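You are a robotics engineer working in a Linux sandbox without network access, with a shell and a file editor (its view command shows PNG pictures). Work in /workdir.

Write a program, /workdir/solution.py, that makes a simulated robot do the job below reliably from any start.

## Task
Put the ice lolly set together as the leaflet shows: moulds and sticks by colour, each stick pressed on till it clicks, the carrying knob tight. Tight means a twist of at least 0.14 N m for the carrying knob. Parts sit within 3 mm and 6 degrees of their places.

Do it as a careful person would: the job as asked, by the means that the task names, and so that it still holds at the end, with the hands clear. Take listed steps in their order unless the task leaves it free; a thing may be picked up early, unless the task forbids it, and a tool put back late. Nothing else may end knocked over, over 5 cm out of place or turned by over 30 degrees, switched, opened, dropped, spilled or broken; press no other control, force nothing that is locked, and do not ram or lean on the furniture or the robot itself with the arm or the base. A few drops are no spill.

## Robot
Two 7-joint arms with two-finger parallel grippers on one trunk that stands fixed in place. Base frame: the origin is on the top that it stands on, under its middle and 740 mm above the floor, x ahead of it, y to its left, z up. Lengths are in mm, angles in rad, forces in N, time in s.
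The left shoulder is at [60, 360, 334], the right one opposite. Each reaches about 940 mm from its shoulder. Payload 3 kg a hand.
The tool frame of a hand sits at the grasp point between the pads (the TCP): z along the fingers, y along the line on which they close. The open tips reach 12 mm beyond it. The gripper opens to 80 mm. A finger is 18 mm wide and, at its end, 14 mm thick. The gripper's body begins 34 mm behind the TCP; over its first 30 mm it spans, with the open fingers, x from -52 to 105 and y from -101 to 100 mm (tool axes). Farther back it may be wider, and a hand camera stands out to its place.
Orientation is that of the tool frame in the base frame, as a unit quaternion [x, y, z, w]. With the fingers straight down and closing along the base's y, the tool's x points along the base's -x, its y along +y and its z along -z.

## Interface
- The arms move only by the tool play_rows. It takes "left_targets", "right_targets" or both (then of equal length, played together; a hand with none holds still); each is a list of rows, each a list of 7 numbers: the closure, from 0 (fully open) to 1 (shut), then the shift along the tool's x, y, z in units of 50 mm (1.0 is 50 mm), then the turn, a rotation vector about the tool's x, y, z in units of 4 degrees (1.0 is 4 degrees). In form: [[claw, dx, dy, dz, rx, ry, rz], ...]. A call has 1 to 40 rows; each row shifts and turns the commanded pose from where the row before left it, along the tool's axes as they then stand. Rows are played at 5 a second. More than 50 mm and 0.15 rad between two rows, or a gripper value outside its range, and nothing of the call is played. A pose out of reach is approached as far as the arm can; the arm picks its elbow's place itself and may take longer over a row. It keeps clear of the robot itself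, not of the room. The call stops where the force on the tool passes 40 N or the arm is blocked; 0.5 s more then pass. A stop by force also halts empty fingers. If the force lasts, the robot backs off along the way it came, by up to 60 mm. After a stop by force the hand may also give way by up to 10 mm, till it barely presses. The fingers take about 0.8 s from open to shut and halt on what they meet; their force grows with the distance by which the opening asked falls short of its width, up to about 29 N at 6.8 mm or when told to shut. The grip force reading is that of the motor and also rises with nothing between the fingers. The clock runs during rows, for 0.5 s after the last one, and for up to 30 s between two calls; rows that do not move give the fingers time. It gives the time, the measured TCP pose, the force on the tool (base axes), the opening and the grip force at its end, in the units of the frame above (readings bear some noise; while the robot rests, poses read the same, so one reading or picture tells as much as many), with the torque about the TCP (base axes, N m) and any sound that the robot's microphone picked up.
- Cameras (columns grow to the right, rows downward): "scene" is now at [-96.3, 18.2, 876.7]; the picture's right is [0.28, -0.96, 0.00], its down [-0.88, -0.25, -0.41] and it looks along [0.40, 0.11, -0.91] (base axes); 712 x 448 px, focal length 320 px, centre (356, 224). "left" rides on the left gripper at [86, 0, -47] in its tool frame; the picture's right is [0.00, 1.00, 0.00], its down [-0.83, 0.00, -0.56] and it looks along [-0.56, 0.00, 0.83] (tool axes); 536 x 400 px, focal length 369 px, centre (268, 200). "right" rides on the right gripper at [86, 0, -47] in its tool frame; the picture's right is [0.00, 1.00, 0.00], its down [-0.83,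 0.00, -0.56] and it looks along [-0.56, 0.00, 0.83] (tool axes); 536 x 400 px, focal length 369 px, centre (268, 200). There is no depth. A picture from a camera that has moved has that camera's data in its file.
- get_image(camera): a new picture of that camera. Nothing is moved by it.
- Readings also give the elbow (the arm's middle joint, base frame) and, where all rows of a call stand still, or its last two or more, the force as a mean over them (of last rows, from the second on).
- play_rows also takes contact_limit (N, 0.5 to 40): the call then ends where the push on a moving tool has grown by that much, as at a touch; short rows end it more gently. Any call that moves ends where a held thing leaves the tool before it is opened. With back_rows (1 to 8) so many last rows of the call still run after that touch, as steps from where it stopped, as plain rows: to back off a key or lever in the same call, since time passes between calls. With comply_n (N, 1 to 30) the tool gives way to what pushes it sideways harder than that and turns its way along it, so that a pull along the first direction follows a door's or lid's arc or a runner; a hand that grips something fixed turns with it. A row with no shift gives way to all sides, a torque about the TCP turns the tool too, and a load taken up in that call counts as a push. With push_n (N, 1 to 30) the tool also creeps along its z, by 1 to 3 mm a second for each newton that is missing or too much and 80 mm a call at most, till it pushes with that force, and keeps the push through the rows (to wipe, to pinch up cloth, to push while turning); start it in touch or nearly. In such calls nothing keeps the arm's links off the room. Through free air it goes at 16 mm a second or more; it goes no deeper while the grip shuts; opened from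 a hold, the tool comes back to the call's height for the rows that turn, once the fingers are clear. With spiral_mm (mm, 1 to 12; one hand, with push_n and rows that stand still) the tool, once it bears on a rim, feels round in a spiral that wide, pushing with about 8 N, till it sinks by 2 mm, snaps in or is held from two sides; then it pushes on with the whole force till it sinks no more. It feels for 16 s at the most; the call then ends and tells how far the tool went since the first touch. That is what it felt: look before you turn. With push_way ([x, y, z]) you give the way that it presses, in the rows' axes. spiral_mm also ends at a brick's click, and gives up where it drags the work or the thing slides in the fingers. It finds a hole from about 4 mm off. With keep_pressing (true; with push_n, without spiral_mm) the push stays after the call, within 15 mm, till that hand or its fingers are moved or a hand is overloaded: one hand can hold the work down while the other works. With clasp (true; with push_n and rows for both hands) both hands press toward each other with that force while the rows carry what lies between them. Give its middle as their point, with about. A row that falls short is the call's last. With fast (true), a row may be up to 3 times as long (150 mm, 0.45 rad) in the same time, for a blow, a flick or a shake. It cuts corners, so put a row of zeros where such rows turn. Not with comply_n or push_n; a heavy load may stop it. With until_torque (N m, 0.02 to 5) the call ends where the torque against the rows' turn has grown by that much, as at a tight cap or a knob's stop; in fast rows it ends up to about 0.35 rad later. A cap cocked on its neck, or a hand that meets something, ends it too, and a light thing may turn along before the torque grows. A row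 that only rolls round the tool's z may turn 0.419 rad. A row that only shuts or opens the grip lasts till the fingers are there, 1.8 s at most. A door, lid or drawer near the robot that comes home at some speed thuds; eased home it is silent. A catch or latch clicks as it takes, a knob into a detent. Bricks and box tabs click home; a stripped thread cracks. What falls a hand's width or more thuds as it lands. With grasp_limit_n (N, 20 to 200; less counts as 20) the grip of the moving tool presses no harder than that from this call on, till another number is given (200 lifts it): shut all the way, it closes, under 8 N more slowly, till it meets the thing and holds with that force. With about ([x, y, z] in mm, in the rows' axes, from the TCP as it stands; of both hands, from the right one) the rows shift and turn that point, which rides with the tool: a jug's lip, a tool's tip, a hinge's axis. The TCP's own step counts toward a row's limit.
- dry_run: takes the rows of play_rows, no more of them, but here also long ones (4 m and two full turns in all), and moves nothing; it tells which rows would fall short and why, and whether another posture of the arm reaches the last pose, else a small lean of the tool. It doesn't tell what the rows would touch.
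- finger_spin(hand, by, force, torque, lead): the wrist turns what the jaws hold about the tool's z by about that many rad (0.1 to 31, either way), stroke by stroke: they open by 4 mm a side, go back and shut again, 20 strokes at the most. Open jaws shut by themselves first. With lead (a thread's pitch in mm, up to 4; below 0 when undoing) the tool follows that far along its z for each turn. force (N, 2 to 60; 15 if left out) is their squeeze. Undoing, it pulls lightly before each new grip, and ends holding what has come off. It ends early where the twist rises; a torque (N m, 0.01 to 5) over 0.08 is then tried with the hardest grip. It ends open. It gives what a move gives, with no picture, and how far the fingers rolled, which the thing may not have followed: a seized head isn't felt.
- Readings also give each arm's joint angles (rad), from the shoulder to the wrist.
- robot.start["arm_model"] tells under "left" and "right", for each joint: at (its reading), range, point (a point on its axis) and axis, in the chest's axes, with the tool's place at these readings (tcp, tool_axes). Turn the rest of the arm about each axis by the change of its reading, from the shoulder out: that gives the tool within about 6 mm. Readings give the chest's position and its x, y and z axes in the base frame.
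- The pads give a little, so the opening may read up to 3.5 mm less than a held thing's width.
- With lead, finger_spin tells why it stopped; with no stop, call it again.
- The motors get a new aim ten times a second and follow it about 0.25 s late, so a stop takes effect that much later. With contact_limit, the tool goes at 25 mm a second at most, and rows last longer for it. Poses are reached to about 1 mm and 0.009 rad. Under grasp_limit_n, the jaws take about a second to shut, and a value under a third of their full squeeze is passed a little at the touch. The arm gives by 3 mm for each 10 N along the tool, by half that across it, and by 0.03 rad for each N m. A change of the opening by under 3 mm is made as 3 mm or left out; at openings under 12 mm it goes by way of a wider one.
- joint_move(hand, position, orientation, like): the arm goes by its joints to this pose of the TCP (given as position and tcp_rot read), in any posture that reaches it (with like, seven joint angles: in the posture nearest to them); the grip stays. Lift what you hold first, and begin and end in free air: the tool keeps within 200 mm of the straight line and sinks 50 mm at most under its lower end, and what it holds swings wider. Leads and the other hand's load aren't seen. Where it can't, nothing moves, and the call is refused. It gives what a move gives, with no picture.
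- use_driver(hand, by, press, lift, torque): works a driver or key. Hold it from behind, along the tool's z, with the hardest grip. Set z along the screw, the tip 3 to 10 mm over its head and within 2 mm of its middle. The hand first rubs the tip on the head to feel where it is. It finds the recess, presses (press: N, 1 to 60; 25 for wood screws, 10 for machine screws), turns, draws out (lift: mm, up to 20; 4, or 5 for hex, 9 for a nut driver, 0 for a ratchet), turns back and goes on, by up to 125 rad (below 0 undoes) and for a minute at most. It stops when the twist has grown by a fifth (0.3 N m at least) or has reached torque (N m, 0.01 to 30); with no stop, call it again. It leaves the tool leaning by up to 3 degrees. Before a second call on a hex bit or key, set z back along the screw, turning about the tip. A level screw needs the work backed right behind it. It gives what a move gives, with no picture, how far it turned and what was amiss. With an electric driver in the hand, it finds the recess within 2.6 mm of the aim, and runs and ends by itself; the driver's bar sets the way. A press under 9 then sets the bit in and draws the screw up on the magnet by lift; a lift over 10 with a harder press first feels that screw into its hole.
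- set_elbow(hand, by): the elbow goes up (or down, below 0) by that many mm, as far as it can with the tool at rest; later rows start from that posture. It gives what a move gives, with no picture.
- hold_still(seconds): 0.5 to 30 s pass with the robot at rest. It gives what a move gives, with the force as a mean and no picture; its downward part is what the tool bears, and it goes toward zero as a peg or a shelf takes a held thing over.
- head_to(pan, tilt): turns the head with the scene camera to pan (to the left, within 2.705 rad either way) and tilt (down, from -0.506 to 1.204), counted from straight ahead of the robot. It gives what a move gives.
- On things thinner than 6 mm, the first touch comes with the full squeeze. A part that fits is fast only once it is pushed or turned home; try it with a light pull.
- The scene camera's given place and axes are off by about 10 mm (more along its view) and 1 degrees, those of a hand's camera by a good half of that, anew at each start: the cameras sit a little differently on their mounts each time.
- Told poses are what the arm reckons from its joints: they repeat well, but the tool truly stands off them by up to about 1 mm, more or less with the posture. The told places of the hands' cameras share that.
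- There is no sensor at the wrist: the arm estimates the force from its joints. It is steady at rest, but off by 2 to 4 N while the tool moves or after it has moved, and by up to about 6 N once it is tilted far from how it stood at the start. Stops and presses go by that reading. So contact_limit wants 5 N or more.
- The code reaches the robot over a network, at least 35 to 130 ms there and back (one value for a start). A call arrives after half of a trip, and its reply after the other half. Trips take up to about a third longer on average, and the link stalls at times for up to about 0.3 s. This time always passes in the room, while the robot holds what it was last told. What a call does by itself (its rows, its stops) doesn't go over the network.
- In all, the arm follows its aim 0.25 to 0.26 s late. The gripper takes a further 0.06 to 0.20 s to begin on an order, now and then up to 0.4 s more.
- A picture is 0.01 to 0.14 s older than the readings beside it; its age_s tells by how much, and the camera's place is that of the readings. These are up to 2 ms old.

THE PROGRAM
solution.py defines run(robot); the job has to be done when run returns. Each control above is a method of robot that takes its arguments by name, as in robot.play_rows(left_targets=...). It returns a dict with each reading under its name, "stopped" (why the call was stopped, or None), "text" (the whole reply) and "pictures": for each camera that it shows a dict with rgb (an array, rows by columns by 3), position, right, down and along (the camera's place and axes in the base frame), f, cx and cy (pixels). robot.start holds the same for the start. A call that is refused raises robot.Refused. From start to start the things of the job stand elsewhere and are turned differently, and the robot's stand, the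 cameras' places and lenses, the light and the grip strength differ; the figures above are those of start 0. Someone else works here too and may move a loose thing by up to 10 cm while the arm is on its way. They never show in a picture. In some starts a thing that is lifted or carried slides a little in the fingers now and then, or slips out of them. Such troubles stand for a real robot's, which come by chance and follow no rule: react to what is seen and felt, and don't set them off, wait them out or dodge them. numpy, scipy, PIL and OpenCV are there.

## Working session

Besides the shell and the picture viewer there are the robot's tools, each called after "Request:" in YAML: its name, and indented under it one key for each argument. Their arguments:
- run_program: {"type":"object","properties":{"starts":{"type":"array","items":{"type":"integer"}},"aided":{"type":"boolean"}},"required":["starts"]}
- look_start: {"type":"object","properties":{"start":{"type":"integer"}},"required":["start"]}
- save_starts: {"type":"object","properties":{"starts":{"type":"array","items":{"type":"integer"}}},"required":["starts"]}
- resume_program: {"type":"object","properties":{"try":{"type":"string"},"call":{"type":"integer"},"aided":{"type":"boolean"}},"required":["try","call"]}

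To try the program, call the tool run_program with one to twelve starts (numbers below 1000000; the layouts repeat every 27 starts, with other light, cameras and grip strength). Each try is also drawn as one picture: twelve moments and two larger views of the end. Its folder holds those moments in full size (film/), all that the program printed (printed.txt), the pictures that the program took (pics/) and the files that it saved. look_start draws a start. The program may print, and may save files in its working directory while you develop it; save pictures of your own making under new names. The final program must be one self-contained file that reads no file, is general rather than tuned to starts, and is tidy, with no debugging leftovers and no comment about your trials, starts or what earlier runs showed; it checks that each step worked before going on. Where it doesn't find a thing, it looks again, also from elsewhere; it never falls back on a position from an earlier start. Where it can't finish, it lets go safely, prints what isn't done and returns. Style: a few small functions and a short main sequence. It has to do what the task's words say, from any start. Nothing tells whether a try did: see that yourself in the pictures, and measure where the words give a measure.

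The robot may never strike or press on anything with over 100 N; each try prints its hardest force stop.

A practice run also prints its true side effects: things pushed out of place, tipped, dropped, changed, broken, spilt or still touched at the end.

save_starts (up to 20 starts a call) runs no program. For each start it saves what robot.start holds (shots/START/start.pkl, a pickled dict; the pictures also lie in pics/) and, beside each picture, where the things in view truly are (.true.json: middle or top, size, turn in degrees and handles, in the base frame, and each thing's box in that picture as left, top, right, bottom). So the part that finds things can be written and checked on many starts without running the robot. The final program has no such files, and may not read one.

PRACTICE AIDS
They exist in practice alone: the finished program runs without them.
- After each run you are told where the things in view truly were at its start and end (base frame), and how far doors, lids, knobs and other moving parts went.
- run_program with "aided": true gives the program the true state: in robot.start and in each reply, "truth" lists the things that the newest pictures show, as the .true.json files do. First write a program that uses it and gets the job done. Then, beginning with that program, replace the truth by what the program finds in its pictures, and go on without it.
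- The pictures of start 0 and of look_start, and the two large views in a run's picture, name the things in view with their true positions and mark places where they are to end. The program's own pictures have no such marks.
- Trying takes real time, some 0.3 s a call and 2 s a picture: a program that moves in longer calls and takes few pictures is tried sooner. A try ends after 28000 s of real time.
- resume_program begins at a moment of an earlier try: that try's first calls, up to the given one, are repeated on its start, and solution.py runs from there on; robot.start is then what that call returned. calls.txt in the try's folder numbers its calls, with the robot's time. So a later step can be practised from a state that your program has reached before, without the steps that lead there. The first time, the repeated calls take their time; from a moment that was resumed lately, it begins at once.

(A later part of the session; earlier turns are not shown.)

```bash
cd /workdir; cat src/3_motion.py src/4_table.py
```

```text
# ---------------------------------------------------------------- moving an arm

PARKED = np.array([0.3, -0.7, 0, 1.6, 0, 1.7, 0])
READY = np.array([0.35, -0.35, 0, 2.1, 0, 1.39, 0])
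OPEN, SHUT = 80.0, 0.0
HOVER = 90


class Setback(Exception):
    """A step did not work out; looking again and starting it anew may help."""


class NoWay(Setback):
    """An arm cannot get to a goal."""


@dataclass(eq=False)
class Goal:
    """A tool pose, the posture to take it in, and what that costs."""
    cost: float
    position: np.ndarray
    axes: np.ndarray
    posture: np.ndarray


class Arm:
    """One arm: its commanded pose, what it holds, and the moves that it can make."""

    def __init__(self, robot, side, table):
        self.robot, self.side, self.table = robot, side, table
        self.other = None
        self.held, self.tries = None, 0
        self.opening = OPEN
        self.camera = Camera()
        self.read(robot.start)
        self.position, self.axes = self.measured

    def read(self, reply):
        self.measured = (np.array(reply[self.side + "_position"], float),
                         Rotation.from_quat(reply[self.side + "_tcp_rot"]).as_matrix())
        self.posture = np.array(reply[self.side + "_joint angles"], float)
        self.force = np.array(reply[self.side + "_force"], float)
        self.gap = reply[self.side + "_finger_gap"]
        if self.held and any(sound in str(reply.get("heard")) for sound in ("snap", "click")):
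            self.table.done_up.add(self.held.key)
        if self.held and ("left the tool" in (reply["stopped"] or "") or self.gap < 1.5):
            lost, self.held = self.held, None
            self.position, self.axes = self.measured
            raise Setback(f"the {lost.name} slipped out of the fingers")
        return reply

    def play(self, rows, **options):
        """Play rows of (shift in mm, turn in degrees), given in the tool's axes."""
        claw = 1 - self.opening / OPEN
        rows = [[claw, *(np.array(row[:3]) / 50).tolist(), *(np.array(row[3:]) / 4).tolist()] for row in rows]
        reply = self.read(self.robot.play_rows(**{self.side + "_targets": rows}, **options))
        if reply["stopped"] or "push_n" in options or norm(self.position - self.measured[0]) > 5:
            self.position, self.axes = self.measured
        return reply

    def line(self, position, axes=None, step=25, **options):
        """Move the tool along a straight line; only a touch that is asked for may stop it."""
        axes = self.axes if axes is None else axes
        shift = position - self.position
        spin = np.degrees(Rotation.from_matrix(self.axes.T @ axes).as_rotvec())
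        count = int(np.clip(np.ceil(max(norm(shift) / step, norm(spin) / 6)), 1, 40))
        rows = [[*(shift @ self.axes @ turn(spin, i / count) / count), *(spin / count)] for i in range(count)]
        self.position, self.axes = position, axes
        stopped = self.play(rows, **options)["stopped"]
        if stopped and ("contact_limit" not in options or "blocked" in stopped):
            raise Setback(f"the {self.side} arm was stopped: {stopped}")

    def feel(self, position, axes):
        """Move along a straight line slowly, and give up at a touch."""
        self.line(position, axes, step=6, contact_limit=11)
        if norm(self.position - position) > 4:
            raise Setback(f"the {self.side} hand met something on its way")

    def grip(self, opening):
        self.opening = opening
        self.play([np.zeros(6)])
        return self.gap

    def let_go(self, opening):
        """Open the fingers and draw back along them."""
        self.held = None
        self.grip(opening)
        self.line(self.position - HOVER * self.axes[:, 2])

    def tool_balls(self, gap=None):
        balls = hand_balls(self.gap if gap is None else gap)
        return np.vstack([balls, part_balls(self.held)]) if self.held else balls

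    def body(self, posture=None):
        """Balls that cover the whole arm, with what it holds."""
        position, axes, links = forward(self.side, self.posture if posture is None else posture)
        return np.concatenate([links, carried(self.tool_balls(), position, axes)], -2)

    def rivals(self, posture=None):
        """Balls that cover the rest of the robot, with the other arm as it stands or in this posture."""
        body = self.other.body(posture)
        return np.vstack([TRUNK, body[:14], body[14::3]])

    def best_posture(self, position, axes, things, rivals):
        """The easiest posture for a tool pose in which the links stay clear, as a Goal, or None."""
        found = postures(self.side, position, axes)
        costs = strain(found)
        order = np.argsort(costs)[:25]
        if not len(order):
            return None
        links = forward(self.side, found[order])[2]
        free = clearance(links, things) > 20
        free &= separation(links[:, 4:], rivals) > 20
        best = order[free.argmax()]
        return Goal(costs[best], position, axes, found[best]) if free.any() else None

    def follow(self, posture, position, axes):
        """The posture that a short straight move from `posture` would end in, or None."""
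        found = postures(self.side, position, axes, 240)
        change = abs(found - posture) @ np.array([0.4, 1, 0.4, 1, 1, 1, 0.6])
        costs = strain(found) + 3 * change + np.where(change > 1.6, np.inf, 0)
        return found[costs.argmin()] if np.isfinite(costs).any() else None

    def raised(self, posture):
        """Postures like this one with the tool higher up."""
        position, axes, _ = forward(self.side, posture)
        inward = unit((SHOULDER[self.side] - position) * [1, 1, 0])
        shifts = 90 * UP, 70 * EX + 40 * UP, 70 * inward + 90 * UP, 70 * EX + 170 * UP, 170 * UP - 80 * inward
        found = (self.follow(posture, position + shift, axes) for shift in shifts)
        return [posture for posture in found if posture is not None]

    def rooms(self, path, things, rivals):
        """For each posture, the arm's room from the things, from the rest of the robot and from its own shoulder."""
        balls = self.body(path)
        return np.array([clearance(balls[:, 4:], things), separation(balls[:, 4::2], rivals) - 10,
                         separation(balls[:, 14::2], balls[0, :2])])

    def leg_is_free(self, start, end, things, rivals):
        """Whether the joints can go straight from one posture to another."""
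        path = np.linspace(start, end, 6 + int(abs(end - start).max() * 14))
        position = forward(self.side, path)[0]
        if (position[:, 2].min() < position[[0, -1], 2].min() - 40
                or norm(position - np.linspace(position[0], position[-1], len(path))).max() > 180):
            return False
        rooms = self.rooms(path, things, rivals)
        return all(rooms.min(1) >= np.minimum(25, rooms[:, [0, -1]].min(1) - 2))

    def stops(self, goal):
        """Postures to go by on the way to a goal: likely ones first, then ever more random ones."""
        likely = self.raised(goal) + self.raised(self.posture) + [READY, PARKED]
        yield from likely
        random = np.random.default_rng(0)
        for scatter in np.linspace(0.15, 0.7, 400):
            one, other = random.choice(likely + [self.posture, goal], 2)
            stop = one + (other - one) * random.random() ** 3 + scatter * random.normal(size=7)
            yield np.clip(stop, LOW + 0.1, HIGH - 0.1)

    def routes(self, goal):
        """Free chains of postures that lead to the goal, grown from both ends."""
        things, rivals = self.table.things(), self.rivals()
        trees = [[self.posture]], [[goal]]

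        def link(tree, stop):
            near = tree[:1] + sorted(tree[1:], key=lambda chain: abs(chain[-1] - stop).max())[:3]
            return next((chain + [stop] for chain in near if self.leg_is_free(chain[-1], stop, things, rivals)), None)

        if link(trees[0], goal):
            yield [goal]
        for stop in self.stops(goal):
            if self.rooms(stop[None], things, rivals).min() > 25:
                links = [link(tree, stop) for tree in trees]
                for tree, chain in zip(trees, links):
                    tree += [chain] if chain else []
                if all(links):
                    yield links[0][1:] + links[1][-2::-1]

    def joint_move(self, position, axes, posture):
        reply = self.robot.joint_move(hand=self.side, position=position.tolist(), like=posture.tolist(),
                                      orientation=Rotation.from_matrix(axes).as_quat().tolist())
        self.position, self.axes = position, axes
        if self.read(reply)["stopped"]:
            self.position, self.axes = self.measured
            raise Setback(f"the {self.side} arm was stopped: {reply['stopped']}")

    def swing(self, position, axes, posture):
        """One leg of a route: straight if it is a mere short shift, else by the joints.

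        The joints go in short stages, as over a long one the robot may choose a way of its own, or none.
        """
        change, distance = abs(posture - self.posture).max(), norm(position - self.position)
        if change < 0.8 and distance < 200 and abs(axes - self.axes).max() < 0.05:
            return self.line(position, axes)
        stages = 1 + int(max(change / 0.8, distance / 150 if self.held else 0))
        for stage in np.linspace(self.posture, posture, stages + 1)[1:-1]:
            self.joint_move(*forward(self.side, stage)[:2], stage)
        self.joint_move(position, axes, posture)

    def travel(self, goal):
        """Go through free air to a Goal."""
        for _ in range(3):
            before = self.posture
            for chain, _ in zip(self.routes(goal.posture), range(14)):
                try:
                    for posture in chain[:-1]:
                        self.swing(*forward(self.side, posture)[:2], posture)
                    return self.swing(goal.position, goal.axes, goal.posture)
                except self.robot.Refused:
                    if self.posture is not before:
                        break
            if self.posture is before:
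                break
        raise NoWay(f"the {self.side} arm found no way")

    def park(self):
        if abs(self.posture - PARKED).max() > 0.3:
            self.travel(Goal(0, *forward(self.side, PARKED)[:2], PARKED))

    def look(self, past_load=True):
        """A new picture from this hand's camera, with the fingers and what they hold masked out."""
        cover = [carried(finger_balls(arm.gap), *arm.measured) for arm in (self, self.other)]
        cover += [part_balls(self.load())] if self.held and past_load else []
        return View(self.robot.get_image(camera=self.side)["pictures"][self.side], self.camera, np.vstack(cover))

    def load(self):
        """What the hand holds, in the base frame."""
        return self.held.moved(self.measured[1], self.measured[0])

    def hold(self, part):
        self.held = part.moved(self.measured[1].T, -self.measured[0] @ self.measured[1])

    def viewpoints(self, target, distance, leans=(0, 15, 30, -15), yaws=range(0, 360, 30)):
        """Goals from which the camera sees the target from this far, the easiest first."""
        things, balls, rivals = self.table.things(), self.tool_balls(), self.rivals()
        standoff = CAMERA + distance * unit(np.array([-0.47, 0, 0.88]))
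        goals = []
        for lean, yaw in product(leans, yaws):
            axes = turn(UP, yaw) @ DOWN @ turn(EY, lean)
            position = target - axes @ standoff
            hand = carried(balls, position, axes)
            if clearance(hand, things) > 25 and separation(hand, rivals) > 45:
                goal = self.best_posture(position, axes, things, rivals)
                if goal:
                    goals.append(replace(goal, cost=goal.cost + abs(lean - 10) / 40))
        return sorted(goals, key=lambda goal: goal.cost)


# ---------------------------------------------------------------- finding things

STEPS = [(kind, colour) for kind in ("mould", "stick")
         for colour in ("blue", "green", "purple", "yellow", "white", "red")] + [("knob", "grey")]
# Spots (x, y) that the left hand's camera looks at from high up, with the hand's yaw and lean; mirrored for the right.
OVERVIEW = ((330, 280, 0, 30), (340, 260, -90, 5), (330, 40, -40, 30))
WIDER_OVERVIEW = ((220, 120, -30, 20), (380, 470, 20, 30), (430, 230, -45, 10), (200, 480, 60, 10))


class Table:
    """What is known of the things on the table."""

    def __init__(self):
        self.stand = self.leaflet = self.counter = None
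        self.holders = []
        self.loose = {}
        self.done_up = set()
        self.misses = Counter()

    def things(self, but=None):
        fixed = [piece for thing in (self.stand, self.leaflet, self.counter) if thing for piece in thing.pieces()]
        return fixed + self.holders + [part for key, part in self.loose.items() if key != but]

    @property
    def fitted(self):
        return self.stand.fitted if self.stand else ()


def overview(arm, spots):
    arm.other.park()
    if not arm.held:
        arm.grip(OPEN)
    sign, views = (1 if arm.side == "left" else -1), []
    for x, y, yaw, lean in spots:
        for goal in arm.viewpoints(np.array([x, sign * y, 0.0]), 480, (lean,), (sign * yaw,)):
            arm.travel(goal)
            views.append(arm.look())
    return views


def look_around(arm, target, distance, count):
    """Pictures of a spot from several sides."""
    arm.other.park()
    goals, views = arm.viewpoints(target, distance), []
    while goals and len(views) < count:
        def cost(goal):
            sight = target - goal.position - goal.axes @ CAMERA
            alike = sum(np.exp(-(angle(sight, target - view.eye) / 30) ** 2) for view in views)
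            return goal.cost + 0.2 * abs(goal.posture - arm.posture).max() + 6 * alike
        goal = min(goals, key=cost)
        goals.remove(goal)
        try:
            arm.travel(goal)
        except NoWay:
            goals = goals[::2]
            continue
        views.append(arm.look())
    if not views:
        raise Setback(f"the {arm.side} hand found no place to look from")
    return views


def find_block(kind, volume, around):
    yaws = range(-30, 31, 5) if kind == "leaflet" else range(-90, 90, 6)
    fits = []
    for colours, guess in volume.search([Block(kind, np.zeros(3), yaw) for yaw in yaws], count=5):
        block, edges = refine(guess, volume.views, (6, 6, 0, 0, 0, 3), around, reaches=(12, 4))
        fits.append((colours * edges, block))
    score, block = max(fits, key=lambda fit: fit[0])
    if score < 0.1:
        raise Setback(f"the {kind} is not to be seen")
    return block


def find_leaflet(table, volume):
    """The leaflet stands at the table's far edge, so all that is behind it is out of bounds."""
    table.leaflet = find_block("leaflet", volume, [])
    table.counter = table.counter or Block("counter", table.leaflet.foot + EX * (115 + BLOCKS["counter"][0] / 2))


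def find_stand(volume, fitted):
    (score, stand), = volume.search([Stand(np.zeros(3), yaw, fitted) for yaw in range(0, 360, 8)], count=1)
    if score < 0.3:
        raise Setback("the stand is not to be seen")
    return stand


def calibrate(arm, table, views):
    """Find how the hand's camera truly sits, from pictures of the stand; returns all the pictures."""
    volume = Volume(views, 8)
    find_leaflet(table, volume)
    table.stand = find_stand(volume, table.fitted)
    views = views + look_around(arm, table.stand.foot + UP * 35, 210, 3)
    table.stand, edges = refine(table.stand, views, (6, 6, 0, 0, 0, 4), [table.leaflet],
                                camera_spread=(5, 5, 5, 0.6, 0.6, 0.6), reaches=(36, 14, 7, 3, 3))
    if edges < 0.5:
        arm.camera = Camera()
        raise Setback(f"the {arm.side} camera does not show the stand clearly")
    arm.camera.calibrated = True
    return views


def with_pin(holder, moulds):
    """The mould holder and its pin for the knob, which is on the side away from the moulds."""
    pins = [Round("pin", "wood", holder.foot + turn(UP, holder.yaw + yaw) @ EX * 75) for yaw in range(0, 360, 90)]
    return [holder, max(pins, key=lambda pin: sum(norm(pin.foot - mould.foot) for mould in moulds))]


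def take_stock(arms, table, views):
    """Find everything that is on the table in these pictures; returns the parts that are missing."""
    volume = Volume(views, 8)
    find_leaflet(table, volume)
    table.stand = refine(find_stand(volume, table.fitted), views, (5, 5, 0, 0, 0, 4), [table.leaflet],
                         reaches=(20, 7, 3))[0]
    holders = [find_block(kind, volume, table.stand.pieces()) for kind in ("mould holder", "stick holder")]
    known, table.holders, table.loose = table.holders, holders, {}
    wanted = [key for key in STEPS if key not in table.fitted + tuple(arm.held.key for arm in arms if arm.held)]
    found = find_parts(wanted, views, table.things())
    for key in wanted[:1]:
        seated = match(table.stand.seat(*key), views, table.things(), (2, 2, 6, 5, 5, 0))
        if seated[0] > found.get(key, [0.33])[0]:
            found[key] = seated
    table.loose = {key: part for key, (_, part) in found.items()}
    moulds = [part for part in table.loose.values() if part.kind == "mould"]
    table.holders += known[2:] or with_pin(holders[0], moulds)[1:]
    return [key for key in wanted if key not in table.loose]


def survey(arms, table):
    """Look over the whole table with both hands, and from further places if a part is missing."""
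    if not table.leaflet:
        for arm in arms:
            arm.line(np.append(arm.position[:2], 470), step=40)
    views = []
    for arm in arms:
        seen = overview(arm, OVERVIEW)
        views += seen if arm.camera.calibrated else calibrate(arm, table, seen)
    if take_stock(arms, table, views):
        views += look_around(arms[-1], table.stand.foot + UP * 60, 230, 2)
        take_stock(arms, table, views + [view for arm in arms[::-1] for view in overview(arm, WIDER_OVERVIEW)])


def grounded(part):
    """A part that lies just about on the table or on a holder, put exactly there."""
    tilt = angle(part.axis, UP)
    error = min((part.foot[2] + lowest(part.kind, tilt) - floor for floor in FLOORS), key=abs)
    return replace(part, foot=part.foot - UP * error) if tilt > 45 and abs(error) < 3.5 else part


def see_again(table, key, views, spread):
    """Bring a loose part's place up to date; it has to be about where it was."""
    known, around = table.loose[key], table.things(but=key)
    score, part = match(known, views, around, spread, (24, 9, 3))
    shift = (part.middle - known.middle) * [1, 1, 0]
    if norm(shift) > 5:
        score, part = match(known.moved(np.eye(3), shift), views, around, spread, (24, 9, 3))
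    if angle(part.axis, UP) < 5:
        upright = replace(part, foot=part.middle - UP * norm(part.middle - part.foot), axis=UP)
        plumb_score, upright = match(upright, views, around, (*spread[:3], 0, 0, 0), (9, 3))
        score, part = (plumb_score, upright) if plumb_score > score - 0.04 else (score, part)
    if score < 0.28:
        raise Setback(f"the {part.name} is not where it was")
    table.loose[key] = grounded(part)
    return table.loose[key]


def see_stand(table, views, around=()):
    """Bring the stand's place up to date; it has to be about where it was."""
    stand, edges = refine(table.stand, views, (3, 3, 0.5, 0, 0, 2), around, reaches=(24, 8, 3))
    if edges < 0.38:
        raise Setback("the stand is not where it was")
    table.stand = replace(stand, foot=stand.foot * [1, 1, 0])
    return stand


def see_held(arm, view):
    """Bring the held part's place in the hand up to date; it may have slid, but that takes good evidence."""
    (score, part), (slid_score, slid) = (
        match(arm.load(), [view], arm.table.things(), spread, reaches, arm.measured[1])
        for spread, reaches in (((1, 0.4, 0.4, 0.7, 1.5, 0.7), (12, 7, 3)), ((4, 0.6, 5, 1, 8, 1), (40, 12, 3))))
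    if slid_score > score + 0.06 + min(angle(part.axis, slid.axis) / 120, 0.1):
        score, part = slid_score, slid
    if score < 0.15:
        raise Setback(f"the {part.name} is not as it should be in the hand")
    arm.hold(part)
    return part
```

```bash
cd /workdir; cat src/5_job.py
```

```text
# ---------------------------------------------------------------- planning how to hold a part

# Heights above a part's foot at which it is held: to be put in, and to be handed over.
UPPER_GRIP = {"mould": 66, "stick": 64, "knob": 75}
LOWER_GRIPS = {"mould": (16, 8), "stick": (17, 10, 23), "knob": (32, 22, 12, 42)}
ROLLS = joint(2, np.radians(np.arange(0, 360, 10)))


@dataclass
class Grasp:
    """How to take a part: at which height, pitched by how much against its axis, how far toward the fingertips
    and with which opening; and, once it is planned, by which arm and from where."""
    cost: float
    height: float
    pitch: float
    depth: float
    opening: float
    arm: Arm = None
    hover: Goal = None

    def pose(self, part):
        """The tool's position and axes for the part as it now lies."""
        axes = frame(-part.axis, self.hover.axes @ turn(EY, -self.pitch) @ EX) @ turn(EY, self.pitch)
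        return part.at(self.height) - self.depth * axes[:, 2], axes

    def in_hand(self, part):
        """The part in the tool's frame, held this way."""
        axis = turn(EY, -self.pitch) @ -UP
        return replace(part, foot=self.depth * UP - self.height * axis, axis=axis)


def width_at(kind, height):
    return 2 * max(radius for low, high, radius in DRUMS[kind] if low <= height <= high)


def ways_to_hold(part, choices):
    """Grasps for these (cost, height, pitch) that keep the hand off the rest of the part, the cheapest first."""
    ways = [Grasp(cost + depth / 4 + 6 / spare, height, pitch, depth, width_at(part.kind, height) + spare)
            for (cost, height, pitch), depth, spare in product(choices, (0, 4, 7), (18, 10))]
    balls = {way.opening: hand_balls(way.opening) for way in ways}
    return sorted((way for way in ways if separation_from(balls[way.opening], way.in_hand(part)) > 0.5),
                  key=lambda way: way.cost)


def separation_from(balls, part):
    return (part.distance(balls[:, :3]) - balls[:, 3]).min()


def approaches(arm, positions, axes, backs, opening, things, rivals, worth=np.inf):
    """Goals from which the tool can go straight, by `-backs`, to those of these poses that are free."""
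    hands = [carried(hand_balls(opening), positions + share * backs, axes) for share in (0, 0.15, 0.3, 0.6, 1)]
    rooms = np.min([clearance(hand, things) for hand in hands], 0)
    costs = 4 / np.maximum(rooms, 0.1) + 1 + axes[:, 2, 2]
    for i in np.flatnonzero((rooms > 1) & (costs < worth)):
        apart = min(separation(hands[0][i], rivals), separation(hands[-1][i], rivals))
        there = arm.best_posture(positions[i], axes[i], things, rivals) if apart > 1 else None
        above = arm.follow(there.posture, positions[i] + backs[i], axes[i]) if there else None
        if above is None:
            continue
        links_apart = separation(forward(arm.side, above)[2][4:], rivals)
        if links_apart > 20:
            crowding = 12 / apart + max(40 - links_apart, 0) / 4
            effort = max(there.cost, strain(above)) + 0.15 * abs(above - arm.posture).max()
            yield Goal(costs[i] + crowding + effort, positions[i] + backs[i], axes[i], above)


def cheapest(options):
    return min(options, key=lambda option: option.cost, default=None)


def plan_grasp(arm, part, way, rivals, worth=np.inf):
    """The easiest free Grasp of a part by this arm in this way, or None."""
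    axes = frame(-part.axis) @ ROLLS @ turn(EY, way.pitch)
    axes = axes[(axes[:, 2, 2] < -0.5) | (part.foot[2] > 150)]
    hover = len(axes) and cheapest(approaches(
        arm, part.at(way.height) - way.depth * axes[:, :, 2], axes, -HOVER * axes[:, :, 2], way.opening,
        arm.table.things(but=part.key), rivals, worth - way.cost))
    return replace(way, cost=way.cost + hover.cost, arm=arm, hover=hover) if hover else None


def plan_placing(arm, held):
    """The easiest Goal above the part's seat from which this arm can lower it in, or None."""
    if held.axis[0] > 0.6:
        return None  # the camera would see the part only end on
    seat, axes = arm.table.stand.seat(*held.key), ROLLS @ frame(held.axis).T
    return cheapest(approaches(
        arm, seat.foot - axes @ held.foot, axes, np.tile(UP * (150 - seat.foot[2]), (len(axes), 1)),
        width_at(held.kind, UPPER_GRIP[held.kind]) + 14, arm.table.things(but=held.key), arm.rivals(PARKED)))


def choose_grasp(arms, part, choices):
    """The best Grasp: one to put the part in from, else to hand it over, else just to lay it down elsewhere."""
    best, placings = None, {}
    for way, arm in product(ways_to_hold(part, choices), arms):
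        if best and best.cost < way.cost + 1.5:
            break
        grasp = plan_grasp(arm, part, way, arm.rivals(PARKED), best.cost if best else np.inf)
        if grasp:
            grasp.cost += 2 * arm.table.misses[part.key, arm.side, way.height, way.pitch]
        if grasp and way.height == UPPER_GRIP[part.kind]:
            if (arm, way.pitch) not in placings:
                placings[arm, way.pitch] = plan_placing(arm, way.in_hand(part))
            placing = placings[arm, way.pitch]
            grasp.cost += placing.cost if placing else 14
        best = cheapest(filter(None, (best, grasp)))
    if not best:
        raise Setback(f"neither hand can get at the {part.name}")
    return best


def any_way(kind):
    """All (cost, height, pitch) to pick a part up by; at a pitch above 0 the camera sees little of its foot."""
    return ([(abs(pitch) / 12 + (pitch > 0) * (3 if kind == "stick" else 1), UPPER_GRIP[kind], pitch)
             for pitch in range(-135, 136, 15)]
            + [(6 + rank / 3 + abs(pitch + 100) / 60, height, pitch)
               for rank, height in enumerate(LOWER_GRIPS[kind]) for pitch in np.arange(-180, -44, 7.5)])


def plan_meeting(giver):
    """Where the giver holds the part out, as a Goal, and the Grasp with which the other hand takes it."""
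    taker, held, things = giver.other, giver.held, giver.table.things()
    side, upper = (1 if taker.side == "left" else -1), UPPER_GRIP[held.kind]
    offers = []
    for x, rise, bearing, roll in product((330, 400), (20, 45, 70), (60, 90, 120), ROLLS[::3]):
        axes = turn(UP, side * bearing) @ turn(EY, 90 - rise) @ roll @ frame(held.axis).T
        position = np.array([x, 0, 390]) - axes @ held.at(upper)
        if axes[2, 2] < 0.1 and clearance(carried(giver.tool_balls(), position, axes), things) > 30:
            goal = giver.best_posture(position, axes, things, giver.rivals(PARKED))
            offers += [replace(goal, cost=goal.cost + abs(rise - 50) / 40)] if goal else []
    meetings = []
    for offer in sorted(offers, key=lambda goal: goal.cost)[:12]:
        rivals = np.vstack([TRUNK, forward(giver.side, offer.posture)[2],
                            carried(hand_balls(giver.gap)[len(finger_balls(0)):], offer.position, offer.axes)])
        way = Grasp(offer.cost, upper, 0, 0, width_at(held.kind, upper) + 18)
        grasp = plan_grasp(taker, held.moved(offer.axes, offer.position), way, rivals)
        meetings += [(offer, grasp)] if grasp else []
    if not meetings:
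        raise Setback(f"the hands find no way to pass the {held.name}")
    return min(meetings, key=lambda meeting: meeting[1].cost)


# ---------------------------------------------------------------- the steps of the job

# For each kind, the height of its foot where it meets the rim of its seat, where it comes to rest unforced,
# and below which it is surely in.
RIM_HEIGHT = {"mould": 35, "stick": 87.5, "knob": 64}
REST_HEIGHT = {"mould": 12.3, "stick": 49, "knob": 58}
SUNK_HEIGHT = {"mould": 18.5, "stick": 53, "knob": 61}
TIGHT = 0.14  # N m
ATTEMPTS = 16


def close_on(grasp, part):
    """From the hover, put the fingers round the part and shut them."""
    arm = grasp.arm
    position, axes = grasp.pose(part)
    arm.line(position - 35 * axes[:, 2], axes)
    arm.feel(position, axes)
    if abs(arm.grip(SHUT) - width_at(part.kind, grasp.height)) > 4.5:
        arm.grip(grasp.opening)
        raise Setback(f"the fingers missed the {part.name}")
    arm.hold(part)
    axis = unit(arm.held.axis * [1, 0, 1])
    arm.held = replace(part, foot=arm.held.at(grasp.height) * [1, 0, 1] - grasp.height * axis, axis=axis)
    arm.tries = 0


def take(arms, table, key, choices):
    """Grip a loose part; returns the arm that has it."""
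    part, views = table.loose[key], []
    if angle(part.axis, UP) > 8:
        arm = min(arms, key=lambda arm: abs(norm((part.middle - SHOULDER[arm.side])[:2]) - 520))
        views = look_around(arm, part.middle, 200, 2)
        part = see_again(table, key, views, (3, 3, 3, 6, 6, 6))
    grasp = choose_grasp(arms, part, choices)
    arm = grasp.arm
    try:
        arm.other.park()
        arm.grip(grasp.opening)
        arm.travel(grasp.hover)
        close_on(grasp, see_again(table, key, [arm.look()], (1.5, 1.5, 0.5, 2, 2, 2) if views else (2, 2, 1.2, 3, 3, 3)))
    except Setback:
        table.misses[key, arm.side, grasp.height, grasp.pitch] += 1
        raise
    del table.loose[key]
    return arm


def hand_over(giver):
    """Pass the part to the other hand, which takes it by its upper end; returns that arm."""
    offer, grasp = plan_meeting(giver)
    taker = grasp.arm
    taker.park()
    giver.travel(offer)
    taker.grip(grasp.opening)
    taker.travel(grasp.hover)
    views = [taker.look(), giver.look(past_load=False)]
    score, part = match(giver.load(), views, [], (2, 2, 2, 5, 5, 5), (36, 12, 3))
    if score < 0.25:
        raise Setback(f"the {part.name} is not as it should be in the {giver.side} hand")
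    close_on(grasp, part)
    giver.let_go(giver.gap + 22)
    giver.park()
    return taker


def set_down(arm, table):
    """Lay the held part on the roomiest spot of the table that the arm can get at."""
    things, balls, axes = table.things(), arm.tool_balls(), ROLLS @ DOWN
    spots = np.array(list(product(range(270, 451, 30), range(-480, 481, 30), [0.0])))
    spots = spots[abs(spots[:, 1] - table.leaflet.foot[1]) < 460]  # the leaflet marks the table's middle
    rooms = np.min([thing.distance(spots + 10 * UP) for thing in things], 0)
    arm.other.park()
    for spot in spots[np.argsort(norm(spots - arm.position) / 20 - np.minimum(rooms, 110))[:40]]:
        spot = np.tile(spot + UP * ((balls[:, 2] + balls[:, 3]).max() + 2), (len(axes), 1))
        goal = cheapest(approaches(arm, spot, axes, -HOVER * axes[:, :, 2], arm.gap + 20, things, arm.rivals()))
        if goal:
            arm.travel(goal)
            arm.line(spot[0] + 15 * UP)
            arm.line(spot[0] - 2 * UP, step=3, contact_limit=8)
            return arm.let_go(arm.gap + 20)
    raise Setback(f"there is no room to lay the {arm.held.name} down")


def aim(arm, table, height, stand_checked=False):
    """Look at the held part and the stand, and bring the part's foot over its seat at this height."""
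    view = arm.look(past_load=False)
    part = see_held(arm, view)
    try:
        stand = see_stand(table, [view], [part])
    except Setback:
        stand = table.stand
        if not stand_checked and len(view.outline(stand, [part])[0]) > 120:
            raise
    upright = Rotation.from_rotvec(np.cross(part.axis, UP)).as_matrix() @ arm.measured[1]
    arm.feel(stand.socket(part.colour) + UP * height - upright @ arm.held.foot, upright)


def press(arm, force, rows=8, **options):
    """Push the held part straight down; tells whether it has got well past the rim of its seat."""
    arm.play([np.zeros(6)] * rows, push_n=force, push_way=(-UP @ arm.axes).tolist(), **options)
    return arm.load().foot[2] < SUNK_HEIGHT[arm.held.kind]


def put_in(arm, table, goal):
    """Carry the held part to its seat and lower it in, feeling for the seat if it catches on the rim."""
    kind = arm.held.kind
    arm.other.park()
    arm.travel(goal)
    aim(arm, table, RIM_HEIGHT[kind] + 14)
    aim(arm, table, RIM_HEIGHT[kind] + 5, stand_checked=True)
    arm.line(arm.position - UP * (RIM_HEIGHT[kind] + 3 - REST_HEIGHT[kind]), step=5, contact_limit=9)
    if not press(arm, 8) and not press(arm, 9, spiral_mm=3):
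        raise Setback(f"the {arm.held.name} did not go in")


def click_on(arm, table):
    """Press the held stick on, harder and harder, till it clicks."""
    for force in (14, 20, 26):
        if arm.held.key not in table.done_up:
            press(arm, force)


def wrist_twist(arm):
    return arm.read(arm.robot.hold_still(seconds=0.6))[arm.side + "_wrist_torque"][2]


def last_turn(arm):
    """Turn the knob on in small steps, bearing down so that the stand stays put; returns the twist that it took."""
    position, axes, opening = arm.position, arm.axes, arm.gap
    arm.opening = opening
    arm.line(position, axes @ turn(UP, -20))
    arm.grip(SHUT)
    arm.play([np.zeros(6)] * 6, push_n=10, keep_pressing=True)
    slack = wrist_twist(arm)
    for _ in range(16):
        arm.play([[0, 0, 0, 0, 0, 0.75]] * 2, push_n=10, keep_pressing=True)
        wound = wrist_twist(arm)
        if wound - slack > 3 * TIGHT:
            break
    arm.grip(opening)
    released = wrist_twist(arm)
    arm.line(position, axes)
    return wound - max(slack, released)


def tighten(arm, table):
    """Screw the gripped knob down until it is measured to be tight, with room for the wrist's error."""
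    key, arm.held = arm.held.key, None
    for _ in range(7):
        reply = arm.read(arm.robot.finger_spin(hand=arm.side, by=14, force=15, torque=0.12, lead=1.25))
        arm.position, arm.axes = arm.measured
        if reply["stopped"] and last_turn(arm) > 2 * TIGHT:
            return table.done_up.add(key)


def is_started(part, table):
    """Whether a part stands in its own seat, though perhaps not all the way down."""
    off = part.foot - table.stand.seat(*part.key).foot
    return norm(off[:2]) < 4 and off[2] < 12 and angle(part.axis, UP) < 8


def check_seat(table, key, views):
    """Count a part as fitted if the pictures show it home in its seat, and as loose if it stands higher."""
    table.stand = replace(table.stand, fitted=tuple(other for other in table.fitted if other != key))
    seat = see_stand(table, views, [table.stand.seat(*key)]).seat(*key)
    score, part = match(seat, views, table.things(), (0.4, 0.4, 5, 0.8, 0.8, 0), (24, 9, 3))
    if score < 0.28:
        table.done_up.discard(key)
        raise Setback(f"the {part.name} is not in its place")
    proud = (part.foot - seat.foot)[2]
    if proud < 6.5 and key in table.done_up or proud < 3.8 and part.kind == "mould":
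        table.stand = replace(table.stand, fitted=table.fitted + (key,))
    else:
        table.done_up.discard(key)
        table.loose[key] = part


def start_part(arms, table, key):
    """Fetch a part, unless it is in a hand already, and put it in its seat; returns the arm that holds it."""
    arm = next((arm for arm in arms if arm.held), None)
    if not arm:
        arm = take(arms, table, key, any_way(key[0]))
        arm.line(arm.position + UP * 110)
    arm.tries += 1
    if arm.tries < 3 and arm.held.polar(np.zeros(3))[0] < 52:
        arm = hand_over(arm)
    goal = plan_placing(arm, arm.held) if arm.tries < 3 else None
    if not goal:
        set_down(arm, table)
        raise Setback(f"the {table.stand.seat(*key).name} was laid down to be taken anew")
    put_in(arm, table, goal)
    return arm


def advance(arms, table, key):
    """Take one part a stage further: from where it lies into its seat, or from there home."""
    if key not in table.loose and not any(arm.held for arm in arms):
        raise Setback(f"the {table.stand.seat(*key).name} is nowhere to be seen")
    kind, started = key[0], key in table.loose and is_started(table.loose[key], table)
    if not started:
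        arm = start_part(arms, table, key)
    else:
        pitches = (0,) if kind == "knob" else (0, 15, -15, 30, -30)
        arm = take(arms, table, key, [(abs(pitch) / 12, UPPER_GRIP[kind], pitch) for pitch in pitches])
    if kind == "stick":
        click_on(arm, table)
    if started and kind == "knob":
        tighten(arm, table)
    elif started:
        press(arm, 20)
        table.done_up.add(key)
    arm.let_go(width_at(kind, UPPER_GRIP[kind]) + 14)
    check_seat(table, key, [arm.look()])


def stand_back(arms):
    """Bring hands that are down among the things, or at each other, into free air."""
    for arm in sorted(arms, key=lambda arm: bool(arm.held)):
        if not arm.held and (arm.position[2] < 150 or norm(arm.position - arm.other.position) < 100):
            arm.let_go(min(arm.gap + 12, OPEN))
        elif arm.position[2] < 220:
            arm.line(arm.position + UP * 110)


def assemble(arms, table):
    """Do whatever is left of the job, in the leaflet's order, and look the finished set over."""
    stand_back(arms)
    survey(arms, table)
    for key in STEPS:
        for _ in range(4):
            if key not in table.fitted:
                advance(arms, table, key)
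        if key not in table.fitted:
            raise Setback(f"the {table.stand.seat(*key).name} will not go home")
    arm = min(arms, key=lambda arm: arm.position[2])
    views = look_around(arm, table.stand.foot + UP * 90, 230, 3)
    for key in STEPS[6:]:
        check_seat(table, key, views)
    if table.loose:
        raise Setback("not all parts are home")


def clear_away(arms, table):
    """Lay down what is still held and take both hands out of the way."""
    stand_back(arms)
    for arm in arms:
        if arm.held:
            set_down(arm, table)
    for arm in sorted(arms, key=lambda arm: arm.position[2]):
        arm.park()


def attempt(step, arms, table):
    """Run a step; tells whether it went through, and prints why if it did not."""
    try:
        step(arms, table)
    except (Setback, arms[0].robot.Refused) as setback:
        print(f"setback: {setback}")
        return False
    return True


def run(robot):
    table = Table()
    arms = left, right = Arm(robot, "left", table), Arm(robot, "right", table)
    left.other, right.other = right, left
    done = any(attempt(assemble, arms, table) for _ in range(ATTEMPTS))
    any(attempt(clear_away, arms, table) for _ in range(3))
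    left_over = [" ".join(key[::-1]) for key in STEPS if key not in table.fitted]
    print("the set is put together" if done else f"not done: {', '.join(left_over) or 'the last look-over'}")
```

```bash
cd /workdir; cat devlog.py; grep -n '!!\|DETOUR\|REFUSED\|last_turn' runs/036*/log.txt | cut -c1-220; ls runs/036_start20
```

```text
# ================= development wrapper =================
import time as _time, traceback as _tb, pickle as _pk
np.set_printoptions(linewidth=200, precision=1, suppress=True)
_LOG = open('log.txt', 'w')
_S = dict(t=0, n=0, truth={}, pics=0)
def log(*a): print(f"[{_S['n']:3d} {_S['t']:5.0f}]", *a, file=_LOG, flush=True)
def _tname(p): return 'carrying knob' if p.kind == 'knob' else f'{p.colour} lolly {p.kind}'
def _vs(p):
    s = f'{p.name} mid {p.middle} tilt {angle(p.axis, UP):.1f}'
    t = _S['truth'].get(_tname(p))
    return s + (f" | err {p.middle - t['centre']} true tilt {t['tilt']}" if t else '')
class _Proxy:
    def __init__(s, r): s._r, s.start, s.Refused = r, r.start, r.Refused
    def __getattr__(s, name):
        f = getattr(s._r, name)
        def g(**k):
            cpu, t0 = _time.process_time() - _S.get('cpu', 0), _S['t']
            try: r = f(**k)
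            except s.Refused as e:
                log('   REFUSED', name, k.get('hand'), np.round(k.get('position', 0)), np.array(k.get('like')), 'from', _S.get('q' + str(k.get('hand'))), str(e)[:30]); _S['ref'] = 1; raise
            _S['cpu'] = _time.process_time()
            if name == 'joint_move' and 'q' + k['hand'] in _S and not _S.get('ref') and not _S.get('img'):
                q0, q1 = _S['q' + k['hand']], np.array(r[k['hand'] + '_joint angles'])
                excess = r['t'] - t0 - cpu - 1 - 1.27 * abs(q1 - q0).max()
                off = abs(q1 - k['like'])
                if excess > 0.9 or off[[1, 3, 4, 5, 6]].max() > 0.25 or off.max() > 0.6: log('   DETOUR', k['hand'], f'{excess:.1f} cpu {cpu:.1f}', q0, q1, 'like', np.array(k['like']))
            _S['ref'] = 0; _S['img'] = name == 'get_image' and 't' not in r
            for _s in ('left', 'right'):
                if _s + '_joint angles' in r: _S['q' + _s] = np.array(r[_s + '_joint angles'])
            _S['n'] += 1; _S['t'] = r.get('t', _S['t'])
            if 'truth' in r and name == 'get_image':
                _S['truth'] = {t['name']: t for t in (r['truth']['things'] if isinstance(r['truth'], dict) else r['truth'])}
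            if name == 'get_image': return r
            side = k.get('hand') or ('left' if 'left_targets' in k else 'right')
            opts = {a: b for a, b in k.items() if a not in ('left_targets', 'right_targets', 'hand', 'position', 'orientation', 'like', 'push_way')}
            if name != 'hold_still' and 'keep_pressing' not in k and (r.get('stopped') or r.get('heard') or 'push_n' in k or name == 'finger_spin' or _VERBOSE):
                log('   ', name, side, opts, np.array(r[side + '_position']), 'gap', r[side + '_finger_gap'], 'F', np.array(r[side + '_force']), r.get('stopped') or '', r.get('heard') or '')
                if name == 'finger_spin' or 'spiral_mm' in k: log('      ', {a: b for a, b in r.items() if not a.startswith(('left', 'right', 'chest', 'head', 'text', 'pictures', 'truth', 'stopped'))})
            return r
        return g
_VERBOSE = False
def _wrap(name, before=None, after=None):
    f = globals()[name]
    def g(*a, **k):
        t = _time.process_time()
        if before: log(name, before(*a, **k))
        try: r = f(*a, **k)
        except Setback as e:
            if not hasattr(e, 'seen'): e.seen = 1; log('!!', name, e)
            raise
        t = _time.process_time() - t
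        if after: log(name, '->', after(r, *a, **k), f'({t:.0f}s)' if t > 2 else '')
        return r
    globals()[name] = g
def _stand(s):
    t = _S['truth'].get('ice lolly stand')
    return f'{s.foot} {s.yaw % 360:.1f}' + (f" | err {(s.foot - t['centre'])[:2]} {(s.yaw - t['yaw'] + 180) % 360 - 180:.1f}" if t else '')
_wrap('calibrate', None, lambda r, arm, table, v: f'{arm.side} {arm.camera.error} stand {_stand(table.stand)}')
_wrap('take_stock', None, lambda r, arms, table, v: f'missing {r} stand {_stand(table.stand)} ' + ''.join(f"\n      {p.name} {p.middle} {angle(p.axis, UP):.0f}" for p in table.loose.values() if _VERBOSE or angle(p.axis, UP) > 8))
_wrap('advance', lambda arms, table, key: f'======== {key}')
_wrap('choose_grasp', None, lambda g, *a, **k: f'{g.arm.side} h{g.height} pitch {g.pitch} d{g.depth} open {g.opening:.0f} cost {g.cost:.1f} z {g.hover.axes[:, 2] * 10}')
_wrap('see_again', None, lambda p, *a, **k: _vs(p) + f" score {_S['score']:.2f}")
_wrap('see_stand', None, lambda s, *a, **k: _stand(s) + f" edges {_S['edges']:.2f}")
_wrap('close_on', None, lambda r, g, p: f'gap {g.arm.gap} at {g.arm.measured[0]} q {g.arm.posture}')
_wrap('see_held', None, lambda r, arm, *a: f"held {arm.held.foot} {arm.held.axis * 57.3} scores {_S['last']:.2f} {_S['score']:.2f} {_vs(r)}")
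_wrap('press', None, lambda r, arm, *a, **k: f'{r} foot z {arm.load().foot[2]:.1f}')
_wrap('hand_over', lambda g: g.side, lambda r, *a: f"score {_S['score']:.2f} {_vs(_S['part'])}")
_wrap('check_seat', None, lambda r, table, key, v: f"{key in table.fitted} score {_S['score']:.2f} {_vs(_S['part'])}")
_wrap('last_turn', None, lambda r, *a: f'{r:.2f}')
_wrap('find_block', None, lambda r, *a: f'{r.kind} {r.foot} {r.yaw:.0f}')
for _n in ('take', 'put_in', 'survey', 'tighten', 'stand_back', 'start_part', 'set_down', 'assemble', 'clear_away'): _wrap(_n)
_match, _refine = match, refine
import sys as _sys, dataclasses as _dc
_CASES = []
def _plain(x):
    if isinstance(x, View): return ('View', x.index, x.camera.error.copy(), x.camera.cast, x.fingers.astype(np.float32))
    if _dc.is_dataclass(x): return (type(x).__name__, {f.name: getattr(x, f.name) for f in _dc.fields(x)})
    if isinstance(x, list): return [_plain(y) for y in x]
    return x
def _keep(fn, a, k, r):
    who = _sys._getframe(2).f_code.co_name
    if who not in ('find_part', 'match', 'find_block'):
        _CASES.append(dict(fn=fn, who=who, n=_S['n'], a=_plain(list(a)), k={x: _plain(y) for x, y in k.items()}, r=_plain(list(r)), truth=dict(_S['truth'])))
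def match(*a, **k):
    _S['last'] = _S.get('score'); _S['score'], _S['part'] = r = _match(*a, **k); _keep('match', a, k, r); return r
def refine(*a, **k):
    r = _refine(*a, **k); _S['edges'] = r[1]; _keep('refine', a, k, r); return r
_look = Arm.look
def _look2(self, **k):
    v = _look(self, **k); v.index = _S['pics']; _S['pics'] += 1; return v
Arm.look = _look2
_run = run
def run(robot):
    t = _time.process_time()
    try: _run(_Proxy(robot))
    except Exception: log(_tb.format_exc()); print(_tb.format_exc()[-400:])
    _pk.dump(_CASES, open('cases.pkl', 'wb'))
    log('end, cpu', round(_time.process_time() - t))
runs/036_start10/log.txt:176:[344   621] last_turn -> 0.36 
runs/036_start12/log.txt:85:[168   259]    DETOUR left 0.9 cpu 0.0 [ 0.6 -0.2  0.1  1.9 -0.   1.2 -0.4] [ 0.9  0.3  0.2  2.1 -0.1  0.7 -0.8] like [ 0.9  0.3  0.2  2.1 -0.1  0.7 -0.8]
runs/036_start12/log.txt:188:[398   743] last_turn -> 0.48 
runs/036_start13/log.txt:185:[398   731] last_turn -> 0.41 
runs/036_start14/log.txt:177:[362   704] last_turn -> 0.58 
runs/036_start16/log.txt:182:[367   672] last_turn -> 0.24 
runs/036_start16/log.txt:185:[381   700] last_turn -> 0.36 
runs/036_start17/log.txt:187:[394   730] last_turn -> 0.44 
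runs/036_start19/log.txt:111:[205   360] !! start_part the green stick slipped out of the fingers
runs/036_start19/log.txt:198:[383   770] last_turn -> 0.44 
runs/036_start20/log.txt:167:[304   437] !! hand_over the hands find no way to pass the carrying knob
runs/036_start20/log.txt:174:[336   475] !! hand_over the hands find no way to pass the carrying knob
runs/036_start20/log.txt:180:[374   527] !! start_part the carrying knob was laid down to be taken anew
runs/036_start20/log.txt:209:[461   794] last_turn -> 0.18 
runs/036_start20/log.txt:212:[481   828] last_turn -> 0.30 
runs/036_start22/log.txt:205:[440   833] last_turn -> 0.38 
runs/036_start8/log.txt:180:[335   653] last_turn -> 0.20 
runs/036_start8/log.txt:183:[353   684] last_turn -> 0.23 
runs/036_start8/log.txt:186:[393   739] last_turn -> 0.40 
calls.txt
cases.pkl
film
film.png
log.txt
pics
printed.txt
solution.py
```

```bash
cd /workdir; sed -n '160,215p' runs/036_start20/log.txt | cut -c1-230; cat /tmp/pp.py
```

```text
[281   398] check_seat -> True score 0.50 red stick mid [250.2  69.9  85.3] tilt 1.0 | err [-0.8 -0.1  2.3] true tilt 0 
[281   398] advance ======== ('knob', 'grey')
[291   411] see_again -> carrying knob mid [431.7 285.5  32.3] tilt 79.2 | err [-0.3  0.5  2.3] true tilt 79 score 0.57 
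[291   411] choose_grasp -> right h42 pitch -67.5 d0 open 35 cost 9.6 z [ 1.4 -1.4 -9.8] (5s)
[300   431] see_again -> carrying knob mid [431.2 286.2  31.4] tilt 80.6 | err [-0.8  1.2  1.4] true tilt 79 score 0.48 
[303   435] close_on -> gap 15.4 at [430.5 286.5  31.8] q [ 1.   1.1  0.1  1.1 -0.4  1.  -1. ] 
[304   437] hand_over right
[304   437] !! hand_over the hands find no way to pass the carrying knob
[336   475] find_block -> leaflet [565.6  11.    0. ] 0 
[336   475] find_block -> mould holder [341.4 249.2   0. ] -3 
[336   475] find_block -> stick holder [ 319.2 -238.8    0. ] 2 
[336   475] take_stock -> missing [] stand [285.7  19.8   0. ] 185.2 | err [-0.3  0.8] 0.2  (3s)
[336   475] advance ======== ('knob', 'grey')
[336   475] hand_over right
[336   475] !! hand_over the hands find no way to pass the carrying knob
[365   512] find_block -> leaflet [565.8  10.7   0. ] 0 
[365   512] find_block -> mould holder [341.6 248.9   0. ] -3 
[365   512] find_block -> stick holder [ 319.2 -238.9    0. ] 2 
[365   512] take_stock -> missing [] stand [285.8  19.7   0. ] 185.1 | err [-0.2  0.7] 0.1  (4s)
[365   512] advance ======== ('knob', 'grey')
[374   527] !! start_part the carrying knob was laid down to be taken anew
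[402   562] find_block -> leaflet [565.8  10.9   0. ] 0 
[402   562] find_block -> mould holder [341.7 249.1   0. ] -3 
[402   562] find_block -> stick holder [ 319.3 -238.6    0. ] 2 
[402   562] take_stock -> missing [] stand [285.8  19.7   0. ] 185.1 | err [-0.2  0.7] 0.1 
      carrying knob [ 448.4 -418.1   12.2] 78 (6s)
[402   562] advance ======== ('knob', 'grey')
[410   579] see_again -> carrying knob mid [ 447.8 -416.7   14.8] tilt 81.5 | err [-0.2  1.3 -0.2] true tilt 81 score 0.31 
[410   579] choose_grasp -> right h75 pitch -30 d0 open 56 cost 5.4 z [-4.9  6.1 -6.2] 
[416   588] see_again -> carrying knob mid [ 448.  -417.1   14.9] tilt 81.8 | err [-0.   0.9 -0.1] true tilt 81 score 0.36 
[419   592] close_on -> gap 36.4 at [ 469.6 -443.6   19.9] q [-0.3  0.7 -0.1  2.   0.5  1.3  0.1] 
[426   602] see_held -> held [38.7  3.  65.5] [-28.9  -2.7 -49.4] scores 0.40 0.42 carrying knob mid [286.3  18.3 190.1] tilt 2.9 | err [0.3 1.3 1.1] true tilt 4 
[426   602] see_stand -> [286.6  19.9   0.9] 185.2 | err [0.6 0.9] 0.2 edges 0.47 
[428   606] see_held -> held [38.8  3.  65.7] [-28.7  -3.2 -49.5] scores 0.48 0.49 carrying knob mid [286.6  19.6 119.2] tilt 0.5 | err [0.6 0.6 1.2] true tilt 1 
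[428   606] see_stand -> [286.3  19.8   1.3] 185.2 | err [0.3 0.8] 0.2 edges 0.44 
[431   610]     play_rows right {'push_n': 8} [285.9  17.9 135.1] gap 36.3 F [-1.7  1.4  6.8]  
[431   610] press -> True foot z 58.7 
[434   613] see_stand -> [286.6  19.2   1.2] 185.3 | err [0.6 0.2] 0.3 edges 0.46 
[434   613] check_seat -> False score 0.48 carrying knob mid [286.3  19.   99. ] tilt 0.5 | err [ 0.3 -0.  -0. ] true tilt 0 
[434   613] advance ======== ('knob', 'grey')
[434   613] choose_grasp -> left h75 pitch 0 d0 open 56 cost 1.7 z [  0.1  -0.  -10. ] 
[442   626] see_again -> carrying knob mid [286.1  18.2  97.1] tilt 0.0 | err [ 0.1 -0.8 -1.9] true tilt 0 score 0.40 
[445   630] close_on -> gap 36.4 at [285.9  18.  131. ] q [ 1.   0.  -0.   2.7  0.   0.4  0.1] 
[446   680]     finger_spin left {'by': 14, 'force': 15, 'torque': 0.12, 'lead': 1.25} [285.7  18.7 127.7] gap 55.5 F [ 0.  -2.   1.6]  
[446   680]        {'t': 680.5, 'fingers rolled': 13.998, 'strokes': 6}
[447   732]     finger_spin left {'by': 14, 'force': 15, 'torque': 0.12, 'lead': 1.25} [285.4  18.5 126.1] gap 56.4 F [ 0.  -0.6  2.9]  
[447   732]        {'t': 731.9, 'fingers rolled': 13.998, 'strokes': 6}
[448   779]     finger_spin left {'by': 14, 'force': 15, 'torque': 0.12, 'lead': 1.25} [285.4  18.3 125.2] gap 55.5 F [ 1.3 -2.6  2.6] the twist at the wrist rose to the torque asked for 
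[448   779]        {'t': 779.0, 'fingers rolled': 9.093, 'strokes': 5}
[461   794] last_turn -> 0.18 
[462   806]     finger_spin left {'by': 14, 'force': 15, 'torque': 0.12, 'lead': 1.25} [285.1  17.9 122. ] gap 56.5 F [ 0.6 -2.5  1.6] the twist at the wrist rose to the torque asked for 
[462   806]        {'t': 806.5, 'fingers rolled': 0.0, 'strokes': 2}
[481   828] last_turn -> 0.30 
[484   830] see_stand -> [285.3  18.5   1.5] 184.7 | err [-0.7  0.5] -0.3 edges 0.53 
[484   830] check_seat -> True score 0.42 carrying knob mid [285.   18.2  91.3] tilt 0.5 | err [-1.   0.2  0.3] true tilt 0 
[497   847] see_stand -> [284.9  18.8   0.5] 184.5 | err [-1.1  0.8] -0.5 edges 0.54 
exec(open('/workdir/dev.py').read())
for f in ('3_motion','4_table','5_job'): exec(compile(open(f'/workdir/src/{f}.py').read(),f,'exec'))
class Rb: start=pickle.load(open('/workdir/shots/21/start.pkl','rb'))
tb=Table();arms=L,R=Arm(Rb,'left',tb),Arm(Rb,'right',tb);L.other,R.other=R,L
tb.leaflet=Block('leaflet',np.array([512.1,33,0]));tb.counter=Block('counter',tb.leaflet.foot+EX*365)
tb.stand=Stand(np.array([206,71.5,0]),281.4,tuple(STEPS[:11]));tb.holders=[Block('mould holder',np.array([288,291.,0])),Block('stick holder',np.array([290,-170.,0]))]
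L.posture=PARKED;R.posture=np.array([0.7,-0.6,0.1,2.7,1.1,0.6,-1.0]);R.gap=15
held=R.held=Round('stick','red',np.array([-1.5,0.7,64.]),unit(np.array([1.3,-.5,-57])))
seat, axes = tb.stand.seat(*held.key), ROLLS @ frame(held.axis).T
G=sorted(approaches(R, seat.foot - axes @ held.foot, axes, np.tile(UP * (150 - seat.foot[2]), (len(axes), 1)),30,tb.things(), R.rivals(PARKED)),key=lambda g:g.cost)
for g in G[:8]: print(round(g.cost,2),g.posture,g.axes[:,0],R.rooms(g.posture[None],tb.things(),R.rivals()).ravel())
print(next(R.routes(G[0].posture)))
```

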